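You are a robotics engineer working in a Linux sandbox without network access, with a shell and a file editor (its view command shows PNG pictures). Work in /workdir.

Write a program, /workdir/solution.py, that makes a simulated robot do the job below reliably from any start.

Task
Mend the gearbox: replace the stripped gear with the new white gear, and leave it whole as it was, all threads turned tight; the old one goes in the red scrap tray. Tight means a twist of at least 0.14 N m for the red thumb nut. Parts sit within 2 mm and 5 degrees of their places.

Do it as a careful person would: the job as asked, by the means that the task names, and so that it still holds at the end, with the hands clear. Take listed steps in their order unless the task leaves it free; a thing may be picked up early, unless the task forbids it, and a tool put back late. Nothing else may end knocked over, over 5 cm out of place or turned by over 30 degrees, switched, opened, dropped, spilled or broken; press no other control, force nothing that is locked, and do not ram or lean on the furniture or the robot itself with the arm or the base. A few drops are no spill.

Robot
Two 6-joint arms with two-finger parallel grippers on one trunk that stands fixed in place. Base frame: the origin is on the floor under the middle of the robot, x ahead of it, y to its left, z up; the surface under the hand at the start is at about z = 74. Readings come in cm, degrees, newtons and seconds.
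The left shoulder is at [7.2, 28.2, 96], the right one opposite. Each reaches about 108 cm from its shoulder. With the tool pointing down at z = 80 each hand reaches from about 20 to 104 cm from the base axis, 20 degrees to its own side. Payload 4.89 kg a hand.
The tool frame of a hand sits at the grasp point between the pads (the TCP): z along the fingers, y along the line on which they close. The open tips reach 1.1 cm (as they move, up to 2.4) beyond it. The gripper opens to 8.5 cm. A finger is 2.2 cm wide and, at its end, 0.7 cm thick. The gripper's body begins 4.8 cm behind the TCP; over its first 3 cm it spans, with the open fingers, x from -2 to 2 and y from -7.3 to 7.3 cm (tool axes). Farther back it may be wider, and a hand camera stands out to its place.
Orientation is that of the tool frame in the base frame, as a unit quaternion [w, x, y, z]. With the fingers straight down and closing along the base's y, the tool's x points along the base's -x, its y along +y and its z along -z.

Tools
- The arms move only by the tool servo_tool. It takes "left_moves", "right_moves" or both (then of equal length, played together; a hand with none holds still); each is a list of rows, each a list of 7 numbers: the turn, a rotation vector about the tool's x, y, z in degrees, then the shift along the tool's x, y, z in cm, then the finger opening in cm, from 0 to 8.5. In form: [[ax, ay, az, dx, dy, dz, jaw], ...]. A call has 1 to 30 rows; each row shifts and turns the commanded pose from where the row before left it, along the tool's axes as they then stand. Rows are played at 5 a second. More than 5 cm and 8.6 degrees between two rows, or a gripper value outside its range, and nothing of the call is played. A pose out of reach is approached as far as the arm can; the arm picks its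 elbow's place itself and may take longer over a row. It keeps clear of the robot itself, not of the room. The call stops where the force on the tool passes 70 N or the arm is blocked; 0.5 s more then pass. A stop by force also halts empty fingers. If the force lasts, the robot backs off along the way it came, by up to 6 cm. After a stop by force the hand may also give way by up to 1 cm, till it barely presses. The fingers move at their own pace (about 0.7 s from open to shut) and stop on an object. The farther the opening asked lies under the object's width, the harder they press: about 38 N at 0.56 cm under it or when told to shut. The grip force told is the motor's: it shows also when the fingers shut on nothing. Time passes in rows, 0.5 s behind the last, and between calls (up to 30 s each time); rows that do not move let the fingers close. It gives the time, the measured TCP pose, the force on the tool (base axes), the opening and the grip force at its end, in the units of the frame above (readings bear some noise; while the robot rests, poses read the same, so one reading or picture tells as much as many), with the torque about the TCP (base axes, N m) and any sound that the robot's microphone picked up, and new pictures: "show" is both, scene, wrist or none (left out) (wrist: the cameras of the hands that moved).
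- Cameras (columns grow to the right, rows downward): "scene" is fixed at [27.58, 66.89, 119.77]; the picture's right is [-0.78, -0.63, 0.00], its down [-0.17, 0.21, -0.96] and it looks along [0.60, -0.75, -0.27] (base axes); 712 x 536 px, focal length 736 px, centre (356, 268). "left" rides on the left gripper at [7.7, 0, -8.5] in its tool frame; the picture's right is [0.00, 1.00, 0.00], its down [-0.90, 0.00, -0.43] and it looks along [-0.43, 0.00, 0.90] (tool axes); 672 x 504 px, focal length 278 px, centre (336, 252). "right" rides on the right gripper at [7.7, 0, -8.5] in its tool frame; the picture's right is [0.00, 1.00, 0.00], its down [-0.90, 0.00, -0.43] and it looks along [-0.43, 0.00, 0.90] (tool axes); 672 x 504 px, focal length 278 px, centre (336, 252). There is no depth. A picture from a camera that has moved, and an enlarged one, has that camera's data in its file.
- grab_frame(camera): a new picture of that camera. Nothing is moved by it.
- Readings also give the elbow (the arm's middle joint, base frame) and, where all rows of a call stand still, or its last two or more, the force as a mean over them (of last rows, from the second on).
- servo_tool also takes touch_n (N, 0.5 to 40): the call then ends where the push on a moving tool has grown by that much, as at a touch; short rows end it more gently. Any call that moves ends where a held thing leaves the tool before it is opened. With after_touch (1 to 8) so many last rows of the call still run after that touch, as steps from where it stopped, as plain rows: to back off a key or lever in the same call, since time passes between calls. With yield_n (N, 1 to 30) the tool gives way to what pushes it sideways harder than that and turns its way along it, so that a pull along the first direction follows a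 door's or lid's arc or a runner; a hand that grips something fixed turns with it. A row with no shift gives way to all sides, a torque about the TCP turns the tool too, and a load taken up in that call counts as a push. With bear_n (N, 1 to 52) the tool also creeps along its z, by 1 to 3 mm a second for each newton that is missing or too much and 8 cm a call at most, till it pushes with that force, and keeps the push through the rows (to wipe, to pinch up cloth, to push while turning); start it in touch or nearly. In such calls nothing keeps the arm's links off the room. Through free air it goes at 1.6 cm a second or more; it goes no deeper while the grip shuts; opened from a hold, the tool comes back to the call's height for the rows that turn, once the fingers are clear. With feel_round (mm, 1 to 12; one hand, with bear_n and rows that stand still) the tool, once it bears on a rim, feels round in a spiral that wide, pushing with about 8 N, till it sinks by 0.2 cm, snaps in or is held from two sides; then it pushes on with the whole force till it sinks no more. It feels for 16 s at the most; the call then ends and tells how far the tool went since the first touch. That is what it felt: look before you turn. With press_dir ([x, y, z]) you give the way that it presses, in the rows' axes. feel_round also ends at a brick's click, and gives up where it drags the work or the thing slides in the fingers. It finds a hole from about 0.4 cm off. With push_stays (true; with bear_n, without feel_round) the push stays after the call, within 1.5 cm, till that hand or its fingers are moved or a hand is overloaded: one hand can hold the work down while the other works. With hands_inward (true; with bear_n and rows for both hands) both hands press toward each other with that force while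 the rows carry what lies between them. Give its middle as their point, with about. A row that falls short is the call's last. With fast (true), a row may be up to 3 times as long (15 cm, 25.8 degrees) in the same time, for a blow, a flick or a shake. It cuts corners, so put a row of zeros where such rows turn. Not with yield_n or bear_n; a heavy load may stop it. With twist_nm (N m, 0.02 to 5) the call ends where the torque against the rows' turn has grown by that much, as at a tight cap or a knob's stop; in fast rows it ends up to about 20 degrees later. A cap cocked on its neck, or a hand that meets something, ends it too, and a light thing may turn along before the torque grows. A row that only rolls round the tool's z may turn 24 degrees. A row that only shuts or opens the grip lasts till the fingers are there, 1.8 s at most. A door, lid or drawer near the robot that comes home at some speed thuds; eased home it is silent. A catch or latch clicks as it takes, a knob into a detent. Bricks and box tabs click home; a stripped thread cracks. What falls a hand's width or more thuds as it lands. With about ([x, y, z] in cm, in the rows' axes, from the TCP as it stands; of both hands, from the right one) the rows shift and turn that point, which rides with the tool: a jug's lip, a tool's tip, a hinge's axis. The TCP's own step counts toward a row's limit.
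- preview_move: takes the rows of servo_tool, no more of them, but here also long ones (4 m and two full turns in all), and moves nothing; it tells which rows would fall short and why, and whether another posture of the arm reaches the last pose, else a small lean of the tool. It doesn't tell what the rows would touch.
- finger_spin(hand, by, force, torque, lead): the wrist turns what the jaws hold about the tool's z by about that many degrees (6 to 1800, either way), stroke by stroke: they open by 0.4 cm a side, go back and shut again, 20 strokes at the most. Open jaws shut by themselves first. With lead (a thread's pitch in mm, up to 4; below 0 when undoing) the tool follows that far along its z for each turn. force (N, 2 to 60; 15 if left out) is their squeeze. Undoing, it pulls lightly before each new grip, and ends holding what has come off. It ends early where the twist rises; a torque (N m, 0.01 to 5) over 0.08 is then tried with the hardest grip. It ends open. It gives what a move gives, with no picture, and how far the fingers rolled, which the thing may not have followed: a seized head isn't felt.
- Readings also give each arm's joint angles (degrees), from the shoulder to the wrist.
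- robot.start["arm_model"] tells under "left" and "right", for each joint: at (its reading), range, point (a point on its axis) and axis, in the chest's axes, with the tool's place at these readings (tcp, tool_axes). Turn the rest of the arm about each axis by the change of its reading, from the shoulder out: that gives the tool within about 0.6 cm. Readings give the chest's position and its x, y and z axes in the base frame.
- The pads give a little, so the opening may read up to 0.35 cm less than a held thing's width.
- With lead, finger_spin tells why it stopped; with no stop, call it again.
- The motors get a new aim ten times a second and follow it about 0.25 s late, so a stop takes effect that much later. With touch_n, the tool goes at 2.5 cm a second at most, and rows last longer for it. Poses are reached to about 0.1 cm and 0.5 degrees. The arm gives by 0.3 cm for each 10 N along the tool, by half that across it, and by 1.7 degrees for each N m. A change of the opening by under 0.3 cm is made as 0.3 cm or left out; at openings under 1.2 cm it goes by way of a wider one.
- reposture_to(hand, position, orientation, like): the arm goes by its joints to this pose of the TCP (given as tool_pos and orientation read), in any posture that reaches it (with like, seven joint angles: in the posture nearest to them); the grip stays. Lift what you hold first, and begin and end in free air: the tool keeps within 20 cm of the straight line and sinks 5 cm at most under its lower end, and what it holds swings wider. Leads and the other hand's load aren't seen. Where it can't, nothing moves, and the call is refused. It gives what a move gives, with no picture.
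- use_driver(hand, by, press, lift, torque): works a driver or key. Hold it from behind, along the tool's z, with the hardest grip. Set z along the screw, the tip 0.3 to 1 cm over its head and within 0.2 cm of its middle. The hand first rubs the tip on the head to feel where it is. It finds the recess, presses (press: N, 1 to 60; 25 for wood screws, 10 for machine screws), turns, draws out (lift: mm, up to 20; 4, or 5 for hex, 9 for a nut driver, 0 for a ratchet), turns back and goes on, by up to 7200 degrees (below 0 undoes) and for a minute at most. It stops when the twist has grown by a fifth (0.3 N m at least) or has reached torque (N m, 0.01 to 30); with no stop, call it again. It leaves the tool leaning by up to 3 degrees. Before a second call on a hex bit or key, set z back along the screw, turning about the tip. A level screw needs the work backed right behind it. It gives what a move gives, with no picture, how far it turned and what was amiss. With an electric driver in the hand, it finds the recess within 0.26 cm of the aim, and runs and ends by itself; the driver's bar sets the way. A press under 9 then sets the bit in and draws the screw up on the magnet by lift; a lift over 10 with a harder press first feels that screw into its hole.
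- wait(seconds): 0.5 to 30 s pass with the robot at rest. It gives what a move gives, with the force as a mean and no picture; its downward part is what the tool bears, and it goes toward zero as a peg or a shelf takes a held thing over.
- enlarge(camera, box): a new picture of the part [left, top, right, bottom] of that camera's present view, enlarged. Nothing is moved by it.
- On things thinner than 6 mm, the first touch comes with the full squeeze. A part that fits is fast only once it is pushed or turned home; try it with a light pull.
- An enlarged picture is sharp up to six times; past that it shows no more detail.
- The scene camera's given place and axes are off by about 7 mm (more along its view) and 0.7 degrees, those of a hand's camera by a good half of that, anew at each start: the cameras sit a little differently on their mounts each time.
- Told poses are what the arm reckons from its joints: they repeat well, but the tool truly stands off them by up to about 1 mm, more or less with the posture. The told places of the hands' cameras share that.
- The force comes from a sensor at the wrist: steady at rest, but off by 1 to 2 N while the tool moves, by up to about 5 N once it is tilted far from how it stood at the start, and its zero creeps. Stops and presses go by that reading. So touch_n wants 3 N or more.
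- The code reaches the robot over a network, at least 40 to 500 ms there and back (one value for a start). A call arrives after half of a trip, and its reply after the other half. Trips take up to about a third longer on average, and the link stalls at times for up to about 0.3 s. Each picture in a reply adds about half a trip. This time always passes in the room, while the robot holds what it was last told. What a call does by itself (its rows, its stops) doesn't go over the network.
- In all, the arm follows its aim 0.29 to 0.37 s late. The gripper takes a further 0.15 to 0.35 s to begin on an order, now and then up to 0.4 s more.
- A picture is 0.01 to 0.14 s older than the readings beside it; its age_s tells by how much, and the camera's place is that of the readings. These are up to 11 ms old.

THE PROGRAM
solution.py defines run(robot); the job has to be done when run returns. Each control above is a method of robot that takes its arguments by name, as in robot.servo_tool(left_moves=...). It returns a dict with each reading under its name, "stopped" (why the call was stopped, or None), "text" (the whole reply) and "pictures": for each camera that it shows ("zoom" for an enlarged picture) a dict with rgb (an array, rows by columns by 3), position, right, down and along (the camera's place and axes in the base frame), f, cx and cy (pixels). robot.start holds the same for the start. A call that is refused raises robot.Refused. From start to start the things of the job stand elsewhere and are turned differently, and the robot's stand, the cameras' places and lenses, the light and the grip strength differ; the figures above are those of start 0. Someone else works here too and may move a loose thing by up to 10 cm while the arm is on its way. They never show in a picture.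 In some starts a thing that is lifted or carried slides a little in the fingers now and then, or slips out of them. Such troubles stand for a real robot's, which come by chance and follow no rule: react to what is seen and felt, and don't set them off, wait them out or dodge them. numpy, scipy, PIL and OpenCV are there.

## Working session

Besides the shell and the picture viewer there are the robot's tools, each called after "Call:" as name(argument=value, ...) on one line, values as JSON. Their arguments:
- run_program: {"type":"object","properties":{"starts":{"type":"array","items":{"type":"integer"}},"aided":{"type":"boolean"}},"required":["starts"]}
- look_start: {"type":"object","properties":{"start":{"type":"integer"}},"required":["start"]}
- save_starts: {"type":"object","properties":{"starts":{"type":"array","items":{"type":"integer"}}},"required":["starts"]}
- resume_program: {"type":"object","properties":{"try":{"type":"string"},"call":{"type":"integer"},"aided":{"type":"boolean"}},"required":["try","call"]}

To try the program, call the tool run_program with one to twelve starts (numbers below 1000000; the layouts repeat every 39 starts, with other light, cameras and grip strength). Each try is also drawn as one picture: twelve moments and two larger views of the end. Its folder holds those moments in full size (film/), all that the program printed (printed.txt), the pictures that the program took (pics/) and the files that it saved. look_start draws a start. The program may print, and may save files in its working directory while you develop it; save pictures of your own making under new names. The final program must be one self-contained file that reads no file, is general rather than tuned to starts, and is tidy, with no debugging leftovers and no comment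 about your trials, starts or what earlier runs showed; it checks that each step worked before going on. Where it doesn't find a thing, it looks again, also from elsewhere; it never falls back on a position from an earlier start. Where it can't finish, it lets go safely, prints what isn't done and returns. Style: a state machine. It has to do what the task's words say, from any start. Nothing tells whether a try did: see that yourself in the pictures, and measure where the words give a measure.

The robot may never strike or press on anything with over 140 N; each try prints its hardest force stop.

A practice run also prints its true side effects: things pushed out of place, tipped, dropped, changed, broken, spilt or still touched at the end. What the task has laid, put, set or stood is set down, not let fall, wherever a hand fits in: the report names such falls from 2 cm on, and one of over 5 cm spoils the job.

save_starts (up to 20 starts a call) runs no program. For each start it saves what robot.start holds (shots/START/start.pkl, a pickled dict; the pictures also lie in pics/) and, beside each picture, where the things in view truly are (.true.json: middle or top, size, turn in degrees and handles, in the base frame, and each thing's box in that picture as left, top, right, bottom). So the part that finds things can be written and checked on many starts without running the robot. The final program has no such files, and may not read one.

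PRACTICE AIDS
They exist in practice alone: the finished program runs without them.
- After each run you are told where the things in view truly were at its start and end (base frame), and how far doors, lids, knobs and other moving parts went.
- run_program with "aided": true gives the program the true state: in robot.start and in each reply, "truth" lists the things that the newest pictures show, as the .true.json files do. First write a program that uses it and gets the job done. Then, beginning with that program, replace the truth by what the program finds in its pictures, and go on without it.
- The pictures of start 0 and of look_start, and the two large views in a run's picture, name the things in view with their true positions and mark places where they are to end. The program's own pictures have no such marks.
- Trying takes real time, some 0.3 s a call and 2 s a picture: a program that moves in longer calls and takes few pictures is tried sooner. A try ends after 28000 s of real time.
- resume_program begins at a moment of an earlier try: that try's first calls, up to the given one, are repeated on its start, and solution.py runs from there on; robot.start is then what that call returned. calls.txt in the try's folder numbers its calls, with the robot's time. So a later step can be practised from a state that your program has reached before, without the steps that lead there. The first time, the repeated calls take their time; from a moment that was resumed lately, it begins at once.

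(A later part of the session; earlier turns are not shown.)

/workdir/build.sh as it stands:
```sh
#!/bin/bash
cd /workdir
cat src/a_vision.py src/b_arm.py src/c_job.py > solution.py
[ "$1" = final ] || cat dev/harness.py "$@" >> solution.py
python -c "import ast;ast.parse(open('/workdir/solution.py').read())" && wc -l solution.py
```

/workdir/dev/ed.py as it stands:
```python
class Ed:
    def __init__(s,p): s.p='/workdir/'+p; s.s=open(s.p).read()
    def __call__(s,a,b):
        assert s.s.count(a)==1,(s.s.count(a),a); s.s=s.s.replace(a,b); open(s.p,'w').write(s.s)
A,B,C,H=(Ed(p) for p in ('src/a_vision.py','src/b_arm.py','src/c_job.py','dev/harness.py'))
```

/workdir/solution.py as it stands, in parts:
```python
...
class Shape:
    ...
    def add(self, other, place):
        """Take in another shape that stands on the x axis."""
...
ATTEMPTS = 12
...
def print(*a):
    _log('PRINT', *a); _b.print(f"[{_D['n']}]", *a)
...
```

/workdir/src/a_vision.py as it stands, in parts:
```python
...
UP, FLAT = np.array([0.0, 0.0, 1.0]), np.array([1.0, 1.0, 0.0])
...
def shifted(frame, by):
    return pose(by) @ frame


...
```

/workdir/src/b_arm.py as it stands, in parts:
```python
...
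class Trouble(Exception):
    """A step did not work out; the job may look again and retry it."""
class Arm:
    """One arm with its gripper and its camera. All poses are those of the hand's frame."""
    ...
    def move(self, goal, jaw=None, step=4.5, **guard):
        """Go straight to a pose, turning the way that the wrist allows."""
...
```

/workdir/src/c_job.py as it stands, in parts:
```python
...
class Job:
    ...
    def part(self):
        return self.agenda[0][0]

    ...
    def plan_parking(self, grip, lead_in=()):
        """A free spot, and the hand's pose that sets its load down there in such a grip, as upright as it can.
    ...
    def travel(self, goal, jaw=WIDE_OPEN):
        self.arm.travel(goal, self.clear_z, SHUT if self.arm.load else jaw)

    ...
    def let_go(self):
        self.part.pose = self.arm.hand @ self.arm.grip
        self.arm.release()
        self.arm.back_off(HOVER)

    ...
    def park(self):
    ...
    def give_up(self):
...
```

```bash
cd /workdir && sed -n 1,330p src/a_vision.py
```

```text
"""Mend the gearbox: swap its stripped gear for the new white one.

The job is a state machine (class Job). It takes off the thumb nuts, the cover and
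the gears, scraps the stripped gear, builds the box up again and tightens the nuts.
Things are found by fitting their known outlines to the edges in the hand cameras'
pictures. Lengths are in cm, angles in degrees, poses are 4 x 4 matrices.
"""
import collections
import itertools

import cv2
import numpy as np
from scipy.optimize import least_squares
from scipy.spatial import cKDTree
from scipy.spatial.transform import Rotation

# ---------------------------------------------------------------- geometry

UP, FLAT = np.array([0.0, 0.0, 1.0]), np.array([1.0, 1.0, 0.0])


def pose(place=(0, 0, 0), yaw=0.0, turn=None):
    """A pose from a place and either a yaw or a rotation vector."""
    out = np.eye(4)
    out[:3, :3] = Rotation.from_rotvec(UP * yaw if turn is None else turn, degrees=True).as_matrix()
    out[:3, 3] = place
    return out


def shifted(frame, by):
    return pose(by) @ frame


def inverse(frame):
    return np.linalg.inv(frame)


def apply(frame, points):
    """Points carried by one pose, or by each of a stack of poses."""
    points = np.asarray(points, float)
    if points.ndim == 1:
        return frame[..., :3, :3] @ points + frame[..., :3, 3]
    return points @ np.swapaxes(frame[..., :3, :3], -1, -2) + frame[..., None, :3, 3]


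def unit(vectors):
    return vectors / np.maximum(np.linalg.norm(vectors, axis=-1, keepdims=True), 1e-9)


def basis(first, second):
    """Orthonormal axes as columns: along first, along what is left of second, and across both."""
    first = unit(first)
    across = unit(np.cross(first, second))
    return np.stack([first, np.cross(across, first), across], axis=-1)


def circle(radius, z, count):
    angles = 2 * np.pi * (np.arange(count) + 0.5) / count
    return np.c_[radius * np.cos(angles), radius * np.sin(angles), np.full(count, z)]


def turn_of(frame):
    return Rotation.from_matrix(frame[:3, :3]).as_rotvec(degrees=True)


def yaw_of(frame):
    """The turn about the vertical that is left when the lean is taken out."""
    return np.degrees(np.arctan2(frame[1, 0] - frame[0, 1], frame[0, 0] + frame[1, 1]))


def tilt_of(frame):
    return np.degrees(np.arccos(np.clip(frame[2, 2], -1, 1)))


def pitch_of(frame):
    """How far its z axis leans towards x."""
    return np.degrees(np.arctan2(frame[0, 2], frame[2, 2]))


def wrap(angle):
    return (angle + 180.0) % 360.0 - 180.0


def differ(frame, other, shift, turn, any_yaw=False):
    """Whether two poses are more than a shift or a turn apart."""
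    change = inverse(other) @ frame
    angle = tilt_of(change) if any_yaw else np.linalg.norm(turn_of(change))
    return angle > turn or np.linalg.norm(change[:3, 3]) > shift


# ---------------------------------------------------------------- shapes


class Shape:
    """A thing's edges, the solids that can hide edges, and spots of known colour."""

    def __init__(self, radius=0.0, height=0.0, period=0.0):
        self.radius, self.height = radius, height
        self.period = period  # the yaw after which it looks the same; 0 if it always does
        self.round = period <= 30
        self.aspects = [(0, tilt, 0) for tilt in range(0, 181, 15)] if self.round else [(0, 0, 0)]
        self.middle = UP * height / 2
        self.flip = None  # the half turn after which it looks much the same from its other side
        self.points, self.tangents = np.zeros((0, 3)), np.zeros((0, 3))
        self.boxes, self.drums, self.rods, self.spots = [], [], [], []

    def line(self, start, end, step):
        start, end = np.array(start, float), np.array(end, float)
        count = max(1, round(np.linalg.norm(end - start) / step))
        share = (np.arange(count)[:, None] + 0.5) / count
        self.points = np.vstack([self.points, start + share * (end - start)])
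        self.tangents = np.vstack([self.tangents, np.tile(unit(end - start), (count, 1))])

    def loop(self, corners, z, step):
        for k, corner in enumerate(corners):
            self.line([*corners[k - 1], z], [*corner, z], step)

    def rectangle(self, xs, ys, z, step):
        self.loop([(xs[0], ys[0]), (xs[1], ys[0]), (xs[1], ys[1]), (xs[0], ys[1])], z, step)

    def ring(self, radius, z, count, x=0.0):
        self.points = np.vstack([self.points, circle(radius, z, count) + [x, 0, 0]])
        self.tangents = np.vstack([self.tangents, np.cross(UP, circle(1, 0, count))])

    def box(self, xs, ys, zs):
        self.boxes.append(np.sort([xs, ys, zs]).T)

    def drum(self, radius, zs, x=0.0):
        self.drums.append((x, radius, zs))

    def flanks(self, radius, zs, count, x=0.0):
        """The two edges that a drum shows from any side."""
        self.rods.append((x, radius, np.linspace(*zs, count + 2)[1:-1]))

    def rod(self, radius, zs, count, x=0.0):
        self.drum(radius, zs, x)
        self.flanks(radius, zs, count, x)

    def add(self, other, place):
        """Take in another shape that stands on the x axis."""
        x, _, z = place
        self.points = np.vstack([self.points, other.points + place])
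        self.tangents = np.vstack([self.tangents, other.tangents])
        self.boxes += [box + place for box in other.boxes]
        self.drums += [(at + x, radius, np.add(zs, z)) for at, radius, zs in other.drums]
        self.rods += [(at + x, radius, zs + z) for at, radius, zs in other.rods]

    def edges(self, eye):
        points, tangents = [self.points], [self.tangents]
        for x, radius, heights in self.rods:
            towards = np.arctan2(eye[1], eye[0] - x)
            spread = np.arccos(min(1.0, radius / max(np.hypot(eye[0] - x, eye[1]), 1e-6)))
            for angle in (towards - spread, towards + spread):
                foot = np.array([x + radius * np.cos(angle), radius * np.sin(angle), 0])
                points.append(foot + heights[:, None] * UP)
                tangents.append(np.tile(UP, (len(heights), 1)))
        return np.vstack(points), np.vstack(tangents)

    def hides(self, points, eye, skin=0.02):
        """Which of the points lie behind one of the solids, as seen from the eye."""
        rays = eye - points
        rays[np.abs(rays) < 1e-9] = 1e-9
        hidden = np.zeros(len(points), bool)
        for low, high in self.boxes:
            cuts = np.sort([(low + skin - points) / rays, (high - skin - points) / rays], axis=0)
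            hidden |= np.maximum(cuts[0].max(1), 0) < np.minimum(cuts[1].min(1), 1)
        for x, radius, zs in self.drums:
            start = points[:, :2] - [x, 0]
            a, b = (rays[:, :2] ** 2).sum(1), (rays[:, :2] * start).sum(1)
            half = np.sqrt(np.maximum(b * b - a * ((start ** 2).sum(1) - (radius - skin) ** 2), 0))
            cuts = np.sort((np.array([[zs[0] + skin], [zs[1] - skin]]) - points[:, 2]) / rays[:, 2], axis=0)
            hidden |= (np.maximum(cuts[0], (-b - half) / a).clip(0, None)
                       < np.minimum(cuts[1], (-b + half) / a).clip(None, 1))
        return hidden

    def seen_from(self, eye):
        """The edge points and tangents that it shows to an eye, less those that crowd on each other."""
        points, tangents = self.edges(eye)
        seen = np.flatnonzero(~self.hides(points, eye))
        picture = unit(points[seen] - eye) @ basis(eye - self.middle, (0.3, 0.5, 0.1))[:, 1:] * np.linalg.norm(eye)
        seen = np.sort(seen[np.unique(np.rint(picture / 0.06) @ [1, 1j], return_index=True)[1]])
        return points[seen], tangents[seen]

    def hull(self):
        """Points all over the outside: the edges, their shadows on its base and half way down."""
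        points = self.edges(np.array([0, 50.0, 50.0]))[0]
        if self.round:
            points = np.vstack([points, circle(self.radius, 0.8, 24)])
        return np.vstack([points, points * [1, 1, 0.5], points * [1, 1, 0]])

    def differs(self, frame, other, shift, turn):
        return differ(frame @ pose(self.middle), other @ pose(self.middle), shift, turn, any_yaw=self.round)

    def corners(self):
        return np.array([corner for box in self.boxes for corner in itertools.product(*box.T)])

    def distance(self, points):
        """How near the points come to the boxes."""
        return min(np.linalg.norm(points - points.clip(low, high), axis=1).min() for low, high in self.boxes)


# The gearbox's frame: the origin under the middle of the bed, x towards the motor.
STUD_X, MOTOR_X = 8.1, 5.8
SHAFT_X = {"first": 2.46, "second": -0.88, "output": -4.22}
SEAT_Z = {"first": 5.3, "second": 6.2, "output": 7.1, "cover": 8.2, "nut": 8.7}
SHAFT_TIP_Z, STUD_TIP_Z, HUB_TOP_Z = 8.9, 10.0, 10.7
COVER_HALF_LENGTH = 9.32
BOARD_THICKNESS, TRAY_FLOOR = 1.2, 0.4


def circle_of_spots(colour, radius, z, count=6):
    return [(colour, point) for point in circle(radius, z, count)]


def nut_shape():
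    shape = Shape(1.1, 1.4, period=30)
    lobe = [(-4, 1.105), (4, 1.105), (9.5, 1.04), (15, 1.02), (20.5, 1.04)]
    corners = [(r * np.cos(np.radians(30 * k + a)), r * np.sin(np.radians(30 * k + a)))
               for k in range(12) for a, r in lobe]
    shape.loop(corners, 1.4, 0.06)
    shape.loop(corners, 0.4, 0.06)
    shape.ring(0.28, 1.4, 36)
    shape.ring(0.28, 0.12, 30)
    shape.ring(0.41, 0.0, 45)
    shape.ring(0.65, 0.0, 70)
    shape.drum(1.04, (0.4, 1.4))
    shape.flanks(1.085, (0.4, 1.4), 16)
    shape.rod(0.65, (0.11, 0.45), 5)
    shape.spots = circle_of_spots("red", 0.85, 0.9, 12) + circle_of_spots("red", 0.53, 0.15, 4)
    shape.flip = pose(UP * 1.8, turn=(180, 0, 0))
    return shape


def wheel_shape(height, colour):
    shape = Shape(2.55, height)
    shape.ring(2.217, 0.8, 150)
    shape.ring(2.217, 0.0, 150)
    shape.ring(0.36, 0.0, 45)
    shape.drum(2.5, (0, 0.8))
    shape.spots = circle_of_spots(colour, 1.65, 0.5)
    shape.flip = pose(UP * 0.8, turn=(180, 0, 0))
    return shape


def gear_shape(colour):
    """A wheel with a pinion on top."""
    shape = wheel_shape(1.7, colour)
    shape.ring(0.718, 1.7, 65)
    shape.ring(0.26, 1.7, 40)
    shape.drum(0.95, (0.7, 1.7))
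    return shape


def output_gear_shape():
    """A wheel with a long hub on top."""
    shape = wheel_shape(3.6, "yellow")
    shape.ring(0.65, 3.45, 40)
    shape.ring(0.5, 3.6, 40)
    shape.rod(0.65, (0.7, 3.45), 22)
    return shape


def cover_shape():
    shape, xs, ys = Shape(9.6, 1.5, period=360), (-COVER_HALF_LENGTH, COVER_HALF_LENGTH), (-2.41, 2.41)
    for z in (0.0, 0.5):
        shape.rectangle(xs, ys, z, 0.3)
        shape.ring(0.7, z, 40, SHAFT_X["output"])
        for x in (-STUD_X, SHAFT_X["second"], SHAFT_X["first"], STUD_X):
            shape.ring(0.3, z, 20, x)
    shape.box(xs, ys, (0, 0.5))
    for side in (-1, 1):
        shape.rectangle((-2.35, 3.88), (side * 2.02, side * 2.41), 1.5, 0.4)
        shape.box((-2.4, 3.95), (side * 2.02, side * 2.45), (0.4, 1.5))
    shape.spots = [("grey", (x, y, 0.5)) for x in (0.8, -6.2, 6.2) for y in (-1.2, 1.2)]
    shape.aspects += [(roll, 0, 0) for roll in (-25, 25, -55, 55, -90, 90, -125, 125, -155, 155, 180)]
    shape.aspects += [(0, -14, 0), (0, 14, 0)]
    shape.flip = pose(UP * 0.5, turn=(180, 0, 0))
    return shape


def closed_box_shape():
    """The cover with the nuts on it and the output hub through it."""
    shape = Shape(9.6, 1.5, period=360)
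    shape.add(cover_shape(), np.zeros(3))
    shape.spots = [("red", (x, y, 1.9)) for y in (0.6, -0.6) for x in (STUD_X, -STUD_X)]
    shape.spots += [("yellow", (SHAFT_X["output"], 0, 2.3)), ("grey", (0.8, 0, 0.5))]
    for x in (-STUD_X, STUD_X):
        shape.ring(1.07, 1.9, 40, x)
        shape.drum(1.07, (0.4, 1.9), x)
    shape.rod(0.65, (0.4, 2.35), 8, SHAFT_X["output"])
    return shape


def bed_shape():
    shape = Shape(9.8, 10.0, period=360)
    shape.rectangle((-9.3, 9.3), (-2.89, 2.89), 5.0, 0.3)
    shape.box((-9.3, 9.3), (-2.89, 2.89), (0, 5.0))
    shape.ring(0.72, 6.08, 40, MOTOR_X)
    shape.drum(0.95, (5.0, 6.08), MOTOR_X)
    for x in (-STUD_X, STUD_X):
        shape.rod(0.6, (5.0, SEAT_Z["cover"]), 8, x)
        shape.ring(0.6, SEAT_Z["cover"], 30, x)
        shape.rod(0.247, (SEAT_Z["cover"], STUD_TIP_Z - 0.15), 10, x)
        shape.ring(0.15, STUD_TIP_Z, 10, x)
    for name, x in SHAFT_X.items():
        shape.ring(0.51, SEAT_Z[name], 20, x)
        shape.rod(0.25, (SEAT_Z[name], SHAFT_TIP_Z - 0.12), 6, x)
        shape.ring(0.25, SHAFT_TIP_Z - 0.12, 16, x)
        shape.ring(0.13, SHAFT_TIP_Z, 10, x)
    return shape


def board_shape():
    """The table, the board on it, the frame that holds the bed, and the board's pins and rests."""
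    shape = Shape(period=360)
    shape.box((-60, 60), (-60, 60), (-30, -BOARD_THICKNESS))
    shape.box((-36, 36), (-23, 9.05), (-30, 0))
    shape.line((-36, 9.05, 0), (36, 9.05, 0), 0.3)
    blocks = [((-10.2, 10.2), (-3.9, 3.9))] + [((x - 0.5, x + 0.5), (-9, -3)) for x in (18, 29)]
    for xs, ys in blocks + [((x - 0.3, x + 0.3), (3.7, 4.3)) for x in (-17, 16, 25)]:
        shape.box(xs, ys, (-1, 0.9))
        shape.rectangle(xs, ys, 0.9, 0.3)
    return shape


def tray_shape():
    shape = Shape(7.1, 2.2, period=180)
    for x, y, z in ((5.5, 4.5, 0.0), (5.5, 4.5, 2.2), (5.2, 4.2, 2.2), (5.2, 4.2, TRAY_FLOOR)):
        shape.rectangle((-x, x), (-y, y), z, 0.4)
    shape.box((-5.5, 5.5), (-4.5, 4.5), (0, TRAY_FLOOR))
```

```bash
cd /workdir && sed -n 330,640p src/a_vision.py
```

```text
    shape.box((-5.5, 5.5), (-4.5, 4.5), (0, TRAY_FLOOR))
    for side in (-1, 1):
        shape.box((-5.5, 5.5), (side * 4.2, side * 4.5), (0, 2.2))
        shape.box((side * 5.2, side * 5.5), (-4.5, 4.5), (0, 2.2))
    shape.spots = [("red", (x, y, 1.3)) for x in (-3.8, 3.8) for y in (0, -2.8, 2.8)]
    return shape


def finger_reach(opening):
    """How far the finger tips stand out beyond the TCP."""
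    return np.sqrt(5.715 ** 2 - (opening / 2 - 0.53) ** 2) - 3.29


def hand_shape(opening):
    """The gripper in the hand's frame: the origin at the TCP, z towards the wrist."""
    shape, half, tip = Shape(), opening / 2 - 0.06, -finger_reach(opening) - 0.08
    for side in (-1, 1):
        shape.box((-1.2, 1.2), (side * half, side * (half + 0.9)), (tip, tip + 4.0))
        shape.box((-0.8, 0.8), (side * half, side * (half + 1.7)), (tip + 0.3, tip + 4.0))
        shape.box((-1.9, 1.9), (side * min(half, 2.2), side * (half + 2.8)), (tip + 3.7, 5.0))
        shape.box((-1.9, 1.9), (side * min(half, 1.5), side * (0.8 * half + 4.0)), (tip + 5.0, 5.0))
        shape.box((-1.5, 1.5), (0, side * (0.3 * half + 6.1)), (4.8, 10.0))
    shape.box((-2.2, 2.2), (-4.2, 4.2), (4.8, 7.8))
    shape.box((-3.8, 3.8), (-4.2, 4.2), (7.8, 28.0))
    return shape


def hand_and_camera_shape(opening):
    shape = hand_shape(opening)
    for x, y in ((5.3, 1.6), (4.7, 3.0), (2.0, 5.2)):
        shape.box((-x, x), (-y, y), (7.6, 34.0))
    shape.box((-9.9, 0), (-2.4, 2.4), (7.2, 13.0))
    shape.box((-11.3, 0), (-2.4, 2.4), (8.8, 13.0))
    return shape


NUT, COVER, BOARD = nut_shape(), cover_shape(), board_shape()

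# ---------------------------------------------------------------- seeing

# name: (hue, how far from it, least and most saturation)
COLOURS = {"red": (2, 14, 0.45, 1), "green": (135, 45, 0.29, 1), "yellow": (43, 14, 0.63, 1),
           "tan": (43, 21, 0.2, 0.68), "grey": (0, 180, 0, 0.36)}
DIRECTIONS = 12


def told_camera(picture):
    camera = np.eye(4)
    camera[:3] = np.array([picture[key] for key in ("right", "down", "along", "position")]).T
    return camera


class View:
    """One picture, its camera, its edges, and the things known to be in the way."""

    def __init__(self, picture, camera, blockers):
        self.rgb = np.ascontiguousarray(picture["rgb"], np.uint8)
        self.told, self.camera = told_camera(picture), camera
        self.focal = picture["f"]
        self.centre = np.array([picture["cx"], picture["cy"]]) - 0.5
        self.size = np.array(self.rgb.shape[1::-1])
        self.blockers = list(blockers)
        self.hsv = cv2.cvtColor(cv2.blur(self.rgb, (3, 3)).astype(np.float32) / 255, cv2.COLOR_RGB2HSV)
        self.washed_out = cv2.erode((self.rgb.min(2) > 243).astype(np.uint8), np.ones((5, 5))) > 0
        self._find_edges()

    def _find_edges(self):
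        logs = np.log(cv2.GaussianBlur(self.rgb.astype(np.float32), (0, 0), 1.1) + 25)
        dx, dy = (cv2.Scharr(logs, -1, *order, scale=1 / 32) for order in ((1, 0), (0, 1)))
        xx, yy, xy = (dx * dx).sum(2), (dy * dy).sum(2), (dx * dy).sum(2)
        strength = np.sqrt((xx + yy + np.hypot(xx - yy, 2 * xy)) / 2)
        angle = np.arctan2(2 * xy, xx - yy) / 2
        rows, cols = np.indices(strength.shape, np.float32)
        ahead, behind = (cv2.remap(strength, cols + s * np.cos(angle), rows + s * np.sin(angle),
                                   cv2.INTER_CUBIC, borderMode=cv2.BORDER_REPLICATE) for s in (1, -1))
        crest = (strength > ahead) & (strength >= behind) & (strength > max(0.015, 3 * np.median(strength)))
        offset = (ahead - behind)[crest] / (2 * (2 * strength - ahead - behind)[crest])
        normal = angle[crest]
        self.edges = np.c_[cols[crest] + offset * np.cos(normal), rows[crest] + offset * np.sin(normal)]
        self.edge_tangents, self.edge_strengths = np.c_[-np.sin(normal), np.cos(normal)], strength[crest]
        self.tree = cKDTree(self._key(self.edges, normal))
        self.distances = np.stack([
            cv2.distanceTransform((~(crest & (np.cos(2 * (angle - k * np.pi / DIRECTIONS)) > 0.8))).astype(np.uint8),
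                                  cv2.DIST_L2, 3) for k in range(DIRECTIONS)]).clip(0, 1000)

    @staticmethod
    def _key(pixels, normal):
        return np.c_[pixels, 4 * np.cos(2 * normal), 4 * np.sin(2 * normal)]

    def project(self, points):
        local = (points - self.camera[:3, 3]) @ self.camera[:3, :3]
        return self.centre + self.focal * local[..., :2] / np.maximum(local[..., 2:], 0.1)

    def rays(self, pixels):
        return unit(np.c_[(pixels - self.centre) / self.focal, np.ones(len(pixels))] @ self.camera[:3, :3].T)

    def on_plane(self, pixels, z):
        rays = self.rays(pixels)
        return self.camera[:3, 3] + rays * (z - self.camera[2, 3]) / np.minimum(rays[:, 2:], -0.05)

    def scale(self, point):
        """Pixels for each cm at a point."""
        return self.focal / max((point - self.camera[:3, 3]) @ self.camera[:3, 2], 1.0)

    def apart(self, points, point):
        """How far points look to be from a point, in cm."""
        return np.linalg.norm(self.project(points) - self.project(point), axis=-1) / self.scale(point)

    def within(self, pixels):
        return ((pixels > 2) & (pixels < self.size - 3)).all(-1)

    def cell(self, pixels):
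        whole = np.rint(pixels).astype(int).clip(0, self.size - 1)
        return whole[..., 1], whole[..., 0]

    def shows(self, points):
        shown = self.within(self.project(points))
        for shape, frame in self.blockers:
            back = inverse(frame)
            shown &= ~shape.hides(apply(back, points), apply(back, self.camera[:3, 3]))
        return shown

    def has_colour(self, colour, cells=..., glare=0.0):
        hue, width, least, most = COLOURS[colour]
        hues, saturations, values = np.moveaxis(self.hsv[cells], -1, 0)
        saturated = (saturations >= least * (1 - glare)) & (saturations <= most)
        return (np.abs(wrap(hues - hue)) <= width) & saturated & (values > 0.08)

    def tells(self, shape, frames):
        """Whether the shape can be told at these poses: edge-on, flat things look like any straight edge."""
        slant = (unit(frames[..., :3, 3] - self.camera[:3, 3]) * frames[..., :3, 2]).sum(-1)
        return (np.abs(slant) > 0.33) | (shape is NUT)

    def facing(self, shape, frame):
        """The edge points and tangents that the shape turns towards the camera, in its own frame."""
        return shape.seen_from(apply(inverse(frame), self.camera[:3, 3]))

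    def outline(self, shape, frame):
        points, tangents = self.facing(shape, frame)
        placed = apply(frame, points)
        shown = self.shows(placed) & ~self.washed_out[self.cell(self.project(placed))]
        return points[shown], tangents[shown]

    def trace(self, frames, points, tangents):
        """Where edge points fall in the picture, and the angle of their normals."""
        pixels = self.project(apply(frames, points))
        along = self.project(apply(frames, points + 0.01 * tangents)) - pixels
        return pixels, np.arctan2(along[..., 0], -along[..., 1])

    def likeness(self, frames, points, tangents, width):
        """For each pose, the share of the outline that has a like edge within about width pixels."""
        pixels, normal = self.trace(frames, points, tangents)
        direction = np.rint(normal * DIRECTIONS / np.pi).astype(int) % DIRECTIONS
        distance = self.distances[(direction, *self.cell(pixels))]
        return (self.within(pixels) / (1 + (distance / width) ** 2)).mean(-1)

    def match(self, frame, points, tangents, width):
        """For each edge point: its normal, the way along it to the nearest like edge, and a weight."""
        pixels, angle = self.trace(frame, points, tangents)
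        normal = np.c_[np.cos(angle), np.sin(angle)]
        if not len(self.edges):
            return normal, np.zeros(len(points)), np.zeros(len(points))
        distance, nearest = self.tree.query(self._key(pixels, angle))
        miss = ((self.edges[nearest] - pixels) * normal).sum(1)
        return normal, miss, np.exp(-(miss / width) ** 2 / 2 - (distance / (width + 2.5)) ** 4 / 2)

    def weakest_share(self, shape, frame):
        """The share of the outline that is met, among its edges of the direction that is met the least."""
        normal, _, weight = self.match(frame, *self.outline(shape, frame), 2.5)
        by_direction = (normal @ circle(1, 0, 16)[:, :2].T) ** 4
        return (weight @ by_direction / (by_direction.sum(0) + 2)).min()

    def share_in_sight(self, shape, frame):
        return self.shows(apply(frame, self.facing(shape, frame)[0])).mean()

    def colour_share(self, shape, frame):
        """The share of the shape's spots in sight that have their colour."""
        right = [self.has_colour(colour, self.cell(self.project(apply(frame, spot))), glare=0.35)
                 for colour, spot in shape.spots if self.shows(apply(frame, [spot]))[0]]
        return np.mean(right or [0.0])

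    def looks_worn(self, frame):
        """Whether the face of a gear at this pose is yellowed and blotchy."""
        points = apply(frame, circle(1.8, 0.8 * (apply(inverse(frame), self.camera[:3, 3])[2] > 0), 60))
        _, saturations, values = self.hsv[self.cell(self.project(points[self.shows(points)]))].T
        blotches = np.abs((np.roll(values, 2) + np.roll(values, -2)) / (2 * values + 1e-3) - 1)
        return len(values) > 0 and np.median(saturations) + 5 * np.median(blotches) > 0.42


def fit(view, shape, guess, spread, axes=np.eye(3)):
    """The pose near a guess at which the shape's outline best lies on the picture's edges.

    spread is the doubt about the guess: three shifts along and three turns about the axes.
    Returns the pose and the share of the outline that was met.
    """
    spread = np.array(spread, float)
    pivot = apply(guess, shape.middle)

    def poses(steps):
        moves = np.atleast_2d(steps) * spread
        turns = Rotation.from_rotvec(moves[:, 3:] @ axes.T, degrees=True).as_matrix()
        out = np.tile(guess, (len(moves), 1, 1))
        out[:, :3, :3] = turns @ guess[:3, :3]
        out[:, :3, 3] = pivot + turns @ (guess[:3, 3] - pivot) + moves[:, :3] @ axes.T
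        return out

    def settle(step, widths):
        points, tangents = view.outline(shape, poses(step)[0])
        if len(points) < 30:
            return 0.0, step
        for width in widths:
            frames = poses(np.vstack([step, step + 0.01 * np.eye(6)]))
            normal, miss, weight = view.match(frames[0], points, tangents, width)
            pixels = view.project(apply(frames, points))
            slope = ((pixels[1:] - pixels[0]) * normal).sum(-1) / 0.01
            pull = slope * weight / width ** 2
            step = step + np.linalg.solve(pull @ slope.T + 2 * np.eye(6), pull @ miss - 2 * step)
        return view.match(poses(step)[0], points, tangents, widths[-1])[2].mean(), step

    points, tangents = view.outline(shape, guess)
    if len(points) < 30:
        return guess, 0.0
    dice = np.random.default_rng(0)
    some = dice.permutation(len(points))[:90]
    width = max(1.5, 0.2 * view.scale(pivot) * spread[:3].max())
    steps = dice.normal(size=(3000, 6))
    steps[0] = 0
    steps = steps[np.argsort(-view.likeness(poses(steps), points[some], tangents[some], width))[:40]]
    for reach in (0.4, 0.25, 0.15, 0.08):
        width = max(1.5, 0.6 * width)
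        brood = steps + reach * dice.normal(size=(30, *steps.shape)) * np.linspace(0, 1, 30)[:, None, None]
        scores = view.likeness(poses(brood.reshape(-1, 6)), points[some], tangents[some], width).reshape(30, -1)
        steps = brood[scores.argmax(0), np.arange(len(steps))][np.argsort(-scores.max(0))]
    trials = [settle(step, (4, 3, 2, 1.5, 1, 1)) for step in [np.zeros(6), *steps[:14]]]
    _, step = max(trials, key=lambda trial: trial[0] - 0.002 * trial[1] @ trial[1])
    score, step = settle(step, (2, 1.5, 1, 1, 1, 1))
    return poses(step)[0], score


def fit_near_or_far(view, shape, guess, spread, axes=np.eye(3)):
    """A fit close to the guess, unless one with thrice the spread is clearly better."""
    near, far = (fit(view, shape, guess, np.multiply(spread, factor), axes) for factor in (1, 3))
    return far if far[1] > near[1] + 0.03 else near


def search(view, shape, heights, allowed):
    """Rough poses, best first, at which the shape may lie with its middle at one of the heights.

    In each of its aspects, some points of its outline are tried on each of the picture's stronger
    edges. allowed tells for an array of middles which of them come into question.
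    """
    masks = {colour: view.has_colour(colour) for colour in dict(shape.spots)}
    coloured = np.any(list(masks.values()), axis=0).astype(np.uint8)
    halo = circle(1.2 * np.hypot(shape.radius, shape.height / 2), 0, 12) @ view.camera[:3, :3].T
    in_sight = view.shows(view.on_plane(view.edges, max(heights)))
    strong = np.flatnonzero(cv2.dilate(coloured, np.ones((7, 7)))[view.cell(view.edges)] & in_sight)
    strong = strong[np.argsort(-view.edge_strengths[strong])[:9000:2]]
    pixels, steps = np.tile(view.edges[strong], (2, 1)), np.kron([[1], [-1]], view.edge_tangents[strong])
    rays = view.rays(pixels)
    towards = -rays if shape.round else np.tile(UP, (len(rays), 1))
    axes = basis(towards, np.cross(np.cross(rays, view.rays(pixels + steps)), towards))
    found = []
    for aspect in shape.aspects:
        eye = pose(turn=aspect)[:3, 2]
        points, tangents = shape.seen_from(shape.middle + 30 * eye)
        some = np.linspace(0, len(points) - 1, 48).astype(int)
        for anchor, z in itertools.product(some[::6], heights):
            frames = np.tile(np.eye(4), (len(pixels), 1, 1))
            frames[:, :3, :3] = axes @ basis(eye, tangents[anchor]).T
            rise = frames[:, 2:3, :3] @ (points[anchor] - shape.middle)
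            frames[:, :3, 3] = view.on_plane(pixels, z + rise) - apply(frames, points[anchor])
            frames = frames[allowed(apply(frames, shape.middle)) & view.tells(shape, frames)]
            right = [masks[colour][view.cell(view.project(apply(frames, spot)))] for colour, spot in shape.spots]
            frames = frames[np.mean(right, axis=0) > 0.65]
            for chosen, count in ((some[1::4], 300), (some, 20)):
                scores = view.likeness(frames, points[chosen], tangents[chosen], 1.3 + view.focal / 500)
                best = np.argsort(-scores)[:count]
                frames = frames[best]
            blending = coloured[view.cell(view.project(apply(frames, [shape.middle]) + halo))].mean(1)
            found += zip(scores[best] * (1 - 0.5 * blending * (shape is NUT)), frames)
    return [frame for score, frame in sorted(found, key=lambda item: -item[0]) if score > 0.25]


def distinct(frames, count, unlike):
    """The first so many poses that are unlike each other."""
    chosen = []
    for frame in frames:
        if all(unlike(frame, other) for other in chosen):
            chosen.append(frame)
        if len(chosen) == count:
            break
    return chosen


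def identify(view, shape, guesses):
    """Of the fits near the guesses, the pose that explains the most edges, and its score."""
    def evidence(result):
        frame, score = result
        length = len(view.outline(shape, frame)[0]) * view.scale(frame[:3, 3]) * view.tells(shape, frame)
        return (score * np.sqrt(view.colour_share(shape, frame)) - 0.45) * length

    def refined(guess):
        spread = [0.6, 0.12, 0.12, {0: 8, 30: 10}.get(shape.period, 2), 7, 7]
        return fit(view, shape, guess, spread, basis(guess[:3, 3] - view.camera[:3, 3], view.camera[:3, 0]))

    best = max(map(refined, guesses), key=evidence)
    return best if shape.flip is None else max(best, refined(best[0] @ shape.flip), key=evidence)
```

```bash
cd /workdir && tail -40 runs/020_start102/printed.txt | cut -c1-170; echo; tail -22 runs/020_start98/printed.txt | cut -c1-170
```

```text
[132] STAGE near cover
[193] solved after 3
[193] STAGE fall cover
[229] solved after 1
[229] STAGE flip cover
[232] flip: the right hand fell short of its goal
[252] solved after 1
[252] STAGE fall cover
[267] push: no hand can get at the cover
[300] push: no hand can get at the cover
[358] GAVE UP
calls 358 sim 1187.0 real 2121

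[129] STAGE near cover
[182] solved after 3
[182] STAGE fall cover
[195] carry: the right hand fell short of its goal
[221] approach: the cover was not seen where it had been
[258] push: no hand can get at the cover
[330] approach: the cover was not seen where it had been
[366] approach: the cover was not seen where it had been
[383] approach: the cover was not seen where it had been
[445] approach: the cover was not seen where it had been
[538] approach: the cover was not seen where it had been
[571] grasp: the fingers did not close on the cover
[639] approach: the cover was not seen where it had been
[647] approach: the cover was not seen where it had been
[647] GAVE UP
calls 647 sim 2851.7 real 4963
```

```bash
cd /workdir && cat > /tmp/e1.py <<'EOF'
exec(open('/workdir/dev/ed.py').read())
C("ATTEMPTS = 12\n", "ATTEMPTS, SETBACKS = 18, 60  # how often a step may fail: for one part, and in the whole job\n")
C("self.setbacks < 5 * ATTEMPTS", "self.setbacks < SETBACKS")
C("0.7 + 0.2 * self.attempts:", "0.7 + 0.2 * min(self.attempts, 8):")
EOF
python /tmp/e1.py && ./build.sh final && awk 'length>120{print FILENAME": "FNR": "length}' src/*.py
cat > /tmp/unused.py <<'EOF'
import ast,re,collections
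src=open('/workdir/solution.py').read()
t=ast.parse(src)
names=collections.Counter()
defs=set()
for n in ast.walk(t):
    if isinstance(n,ast.Name):
        if isinstance(n.ctx,ast.Load): names[n.id]+=1
        else: defs.add(n.id)
    elif isinstance(n,ast.Attribute):
        if isinstance(n.ctx,ast.Load): names[n.attr]+=1
        else: defs.add(n.attr)
    elif isinstance(n,(ast.FunctionDef,ast.ClassDef)): defs.add(n.name)
    elif isinstance(n,ast.arg): defs.add(n.arg)
print([d for d in defs if not names[d]])
# per-function unused locals
for f in ast.walk(t):
    if isinstance(f,ast.FunctionDef):
        st={n.id for n in ast.walk(f) if isinstance(n,ast.Name) and isinstance(n.ctx,ast.Store)}|{a.arg for a in f.args.args}
        ld={n.id for n in ast.walk(f) if isinstance(n,ast.Name) and isinstance(n.ctx,ast.Load)}
        u=st-ld-{'_','self'}
        if u: print(f.name,u)
        if 'self' in st and 'self' not in ld: print('no self use',f.name)
EOF
python /tmp/unused.py
```

```text
1638 solution.py
['_']
no self use pause
no self use rolling
```

```bash
cd /workdir && cat > /tmp/e2.py <<'EOF'
exec(open('/workdir/dev/ed.py').read())
A("import collections\n", "import collections\nimport contextlib\n")
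B("""            try:
                reply = self.robot.servo_tool(**{f"{self.side}_moves": rows}, **guard)
            except self.robot.Refused as refusal:
                raise Trouble(f"a move was refused: {refusal}") from refusal
""", """            reply = self.robot.servo_tool(**{f"{self.side}_moves": rows}, **guard)
""")
B("""    def pause(self, at, jaw, rows=2):""", """    @staticmethod
    def pause(at, jaw, rows=2):""")
B("""    def rolling(self, start, by, jaw, step=24):""", """    @staticmethod
    def rolling(start, by, jaw, step=24):""")
C("""        self.arms = [Arm(robot, "right"), Arm(robot, "left")]
""", """        self.robot, self.arms = robot, [Arm(robot, "right"), Arm(robot, "left")]
""")
C("except Trouble as trouble:", "except (Trouble, self.robot.Refused) as trouble:")
C("""    def give_up(self):
        steps""", """    def give_up(self):
        \"\"\"Say what is left to do; lower the load till it rests on something, and draw the hands back.\"\"\"
        steps""")
C("""        if self.arm.load and self.part.mounted:
            self.let_go()
        elif self.arm.load:
            self.park()
""", """        if self.arm.load and not self.part.mounted:
            with contextlib.suppress(Trouble):
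                self.travel(shifted(self.plan_parking(self.arm.grip)[1], UP * 3))
        if self.arm.load:
            self.arm.move(shifted(self.arm.aim, UP * (self.table_z - self.arm.aim[2, 3])), step=0.3, touch_n=5)
            self.let_go()
""")
EOF
python /tmp/e2.py && ./build.sh final && awk 'length>120{print FILENAME": "FNR": "length}' src/*.py; python /tmp/unused.py; grep -n "give_up\|def run\|except" dev/harness.py | head -20; rm -rf src_v3; cp -r src src_v3
```

```text
1641 solution.py
['_']
64:for _n in 'find_gearbox calibrate survey_table approach grasp unscrew lift carry park scrap insert check tighten torque_up finish give_up find measure_grip inspect turn_over locate drag'.split():
70:def run(robot):
73:    except Exception: _log(_tb.format_exc()); _b.print(_tb.format_exc()[-700:])
```

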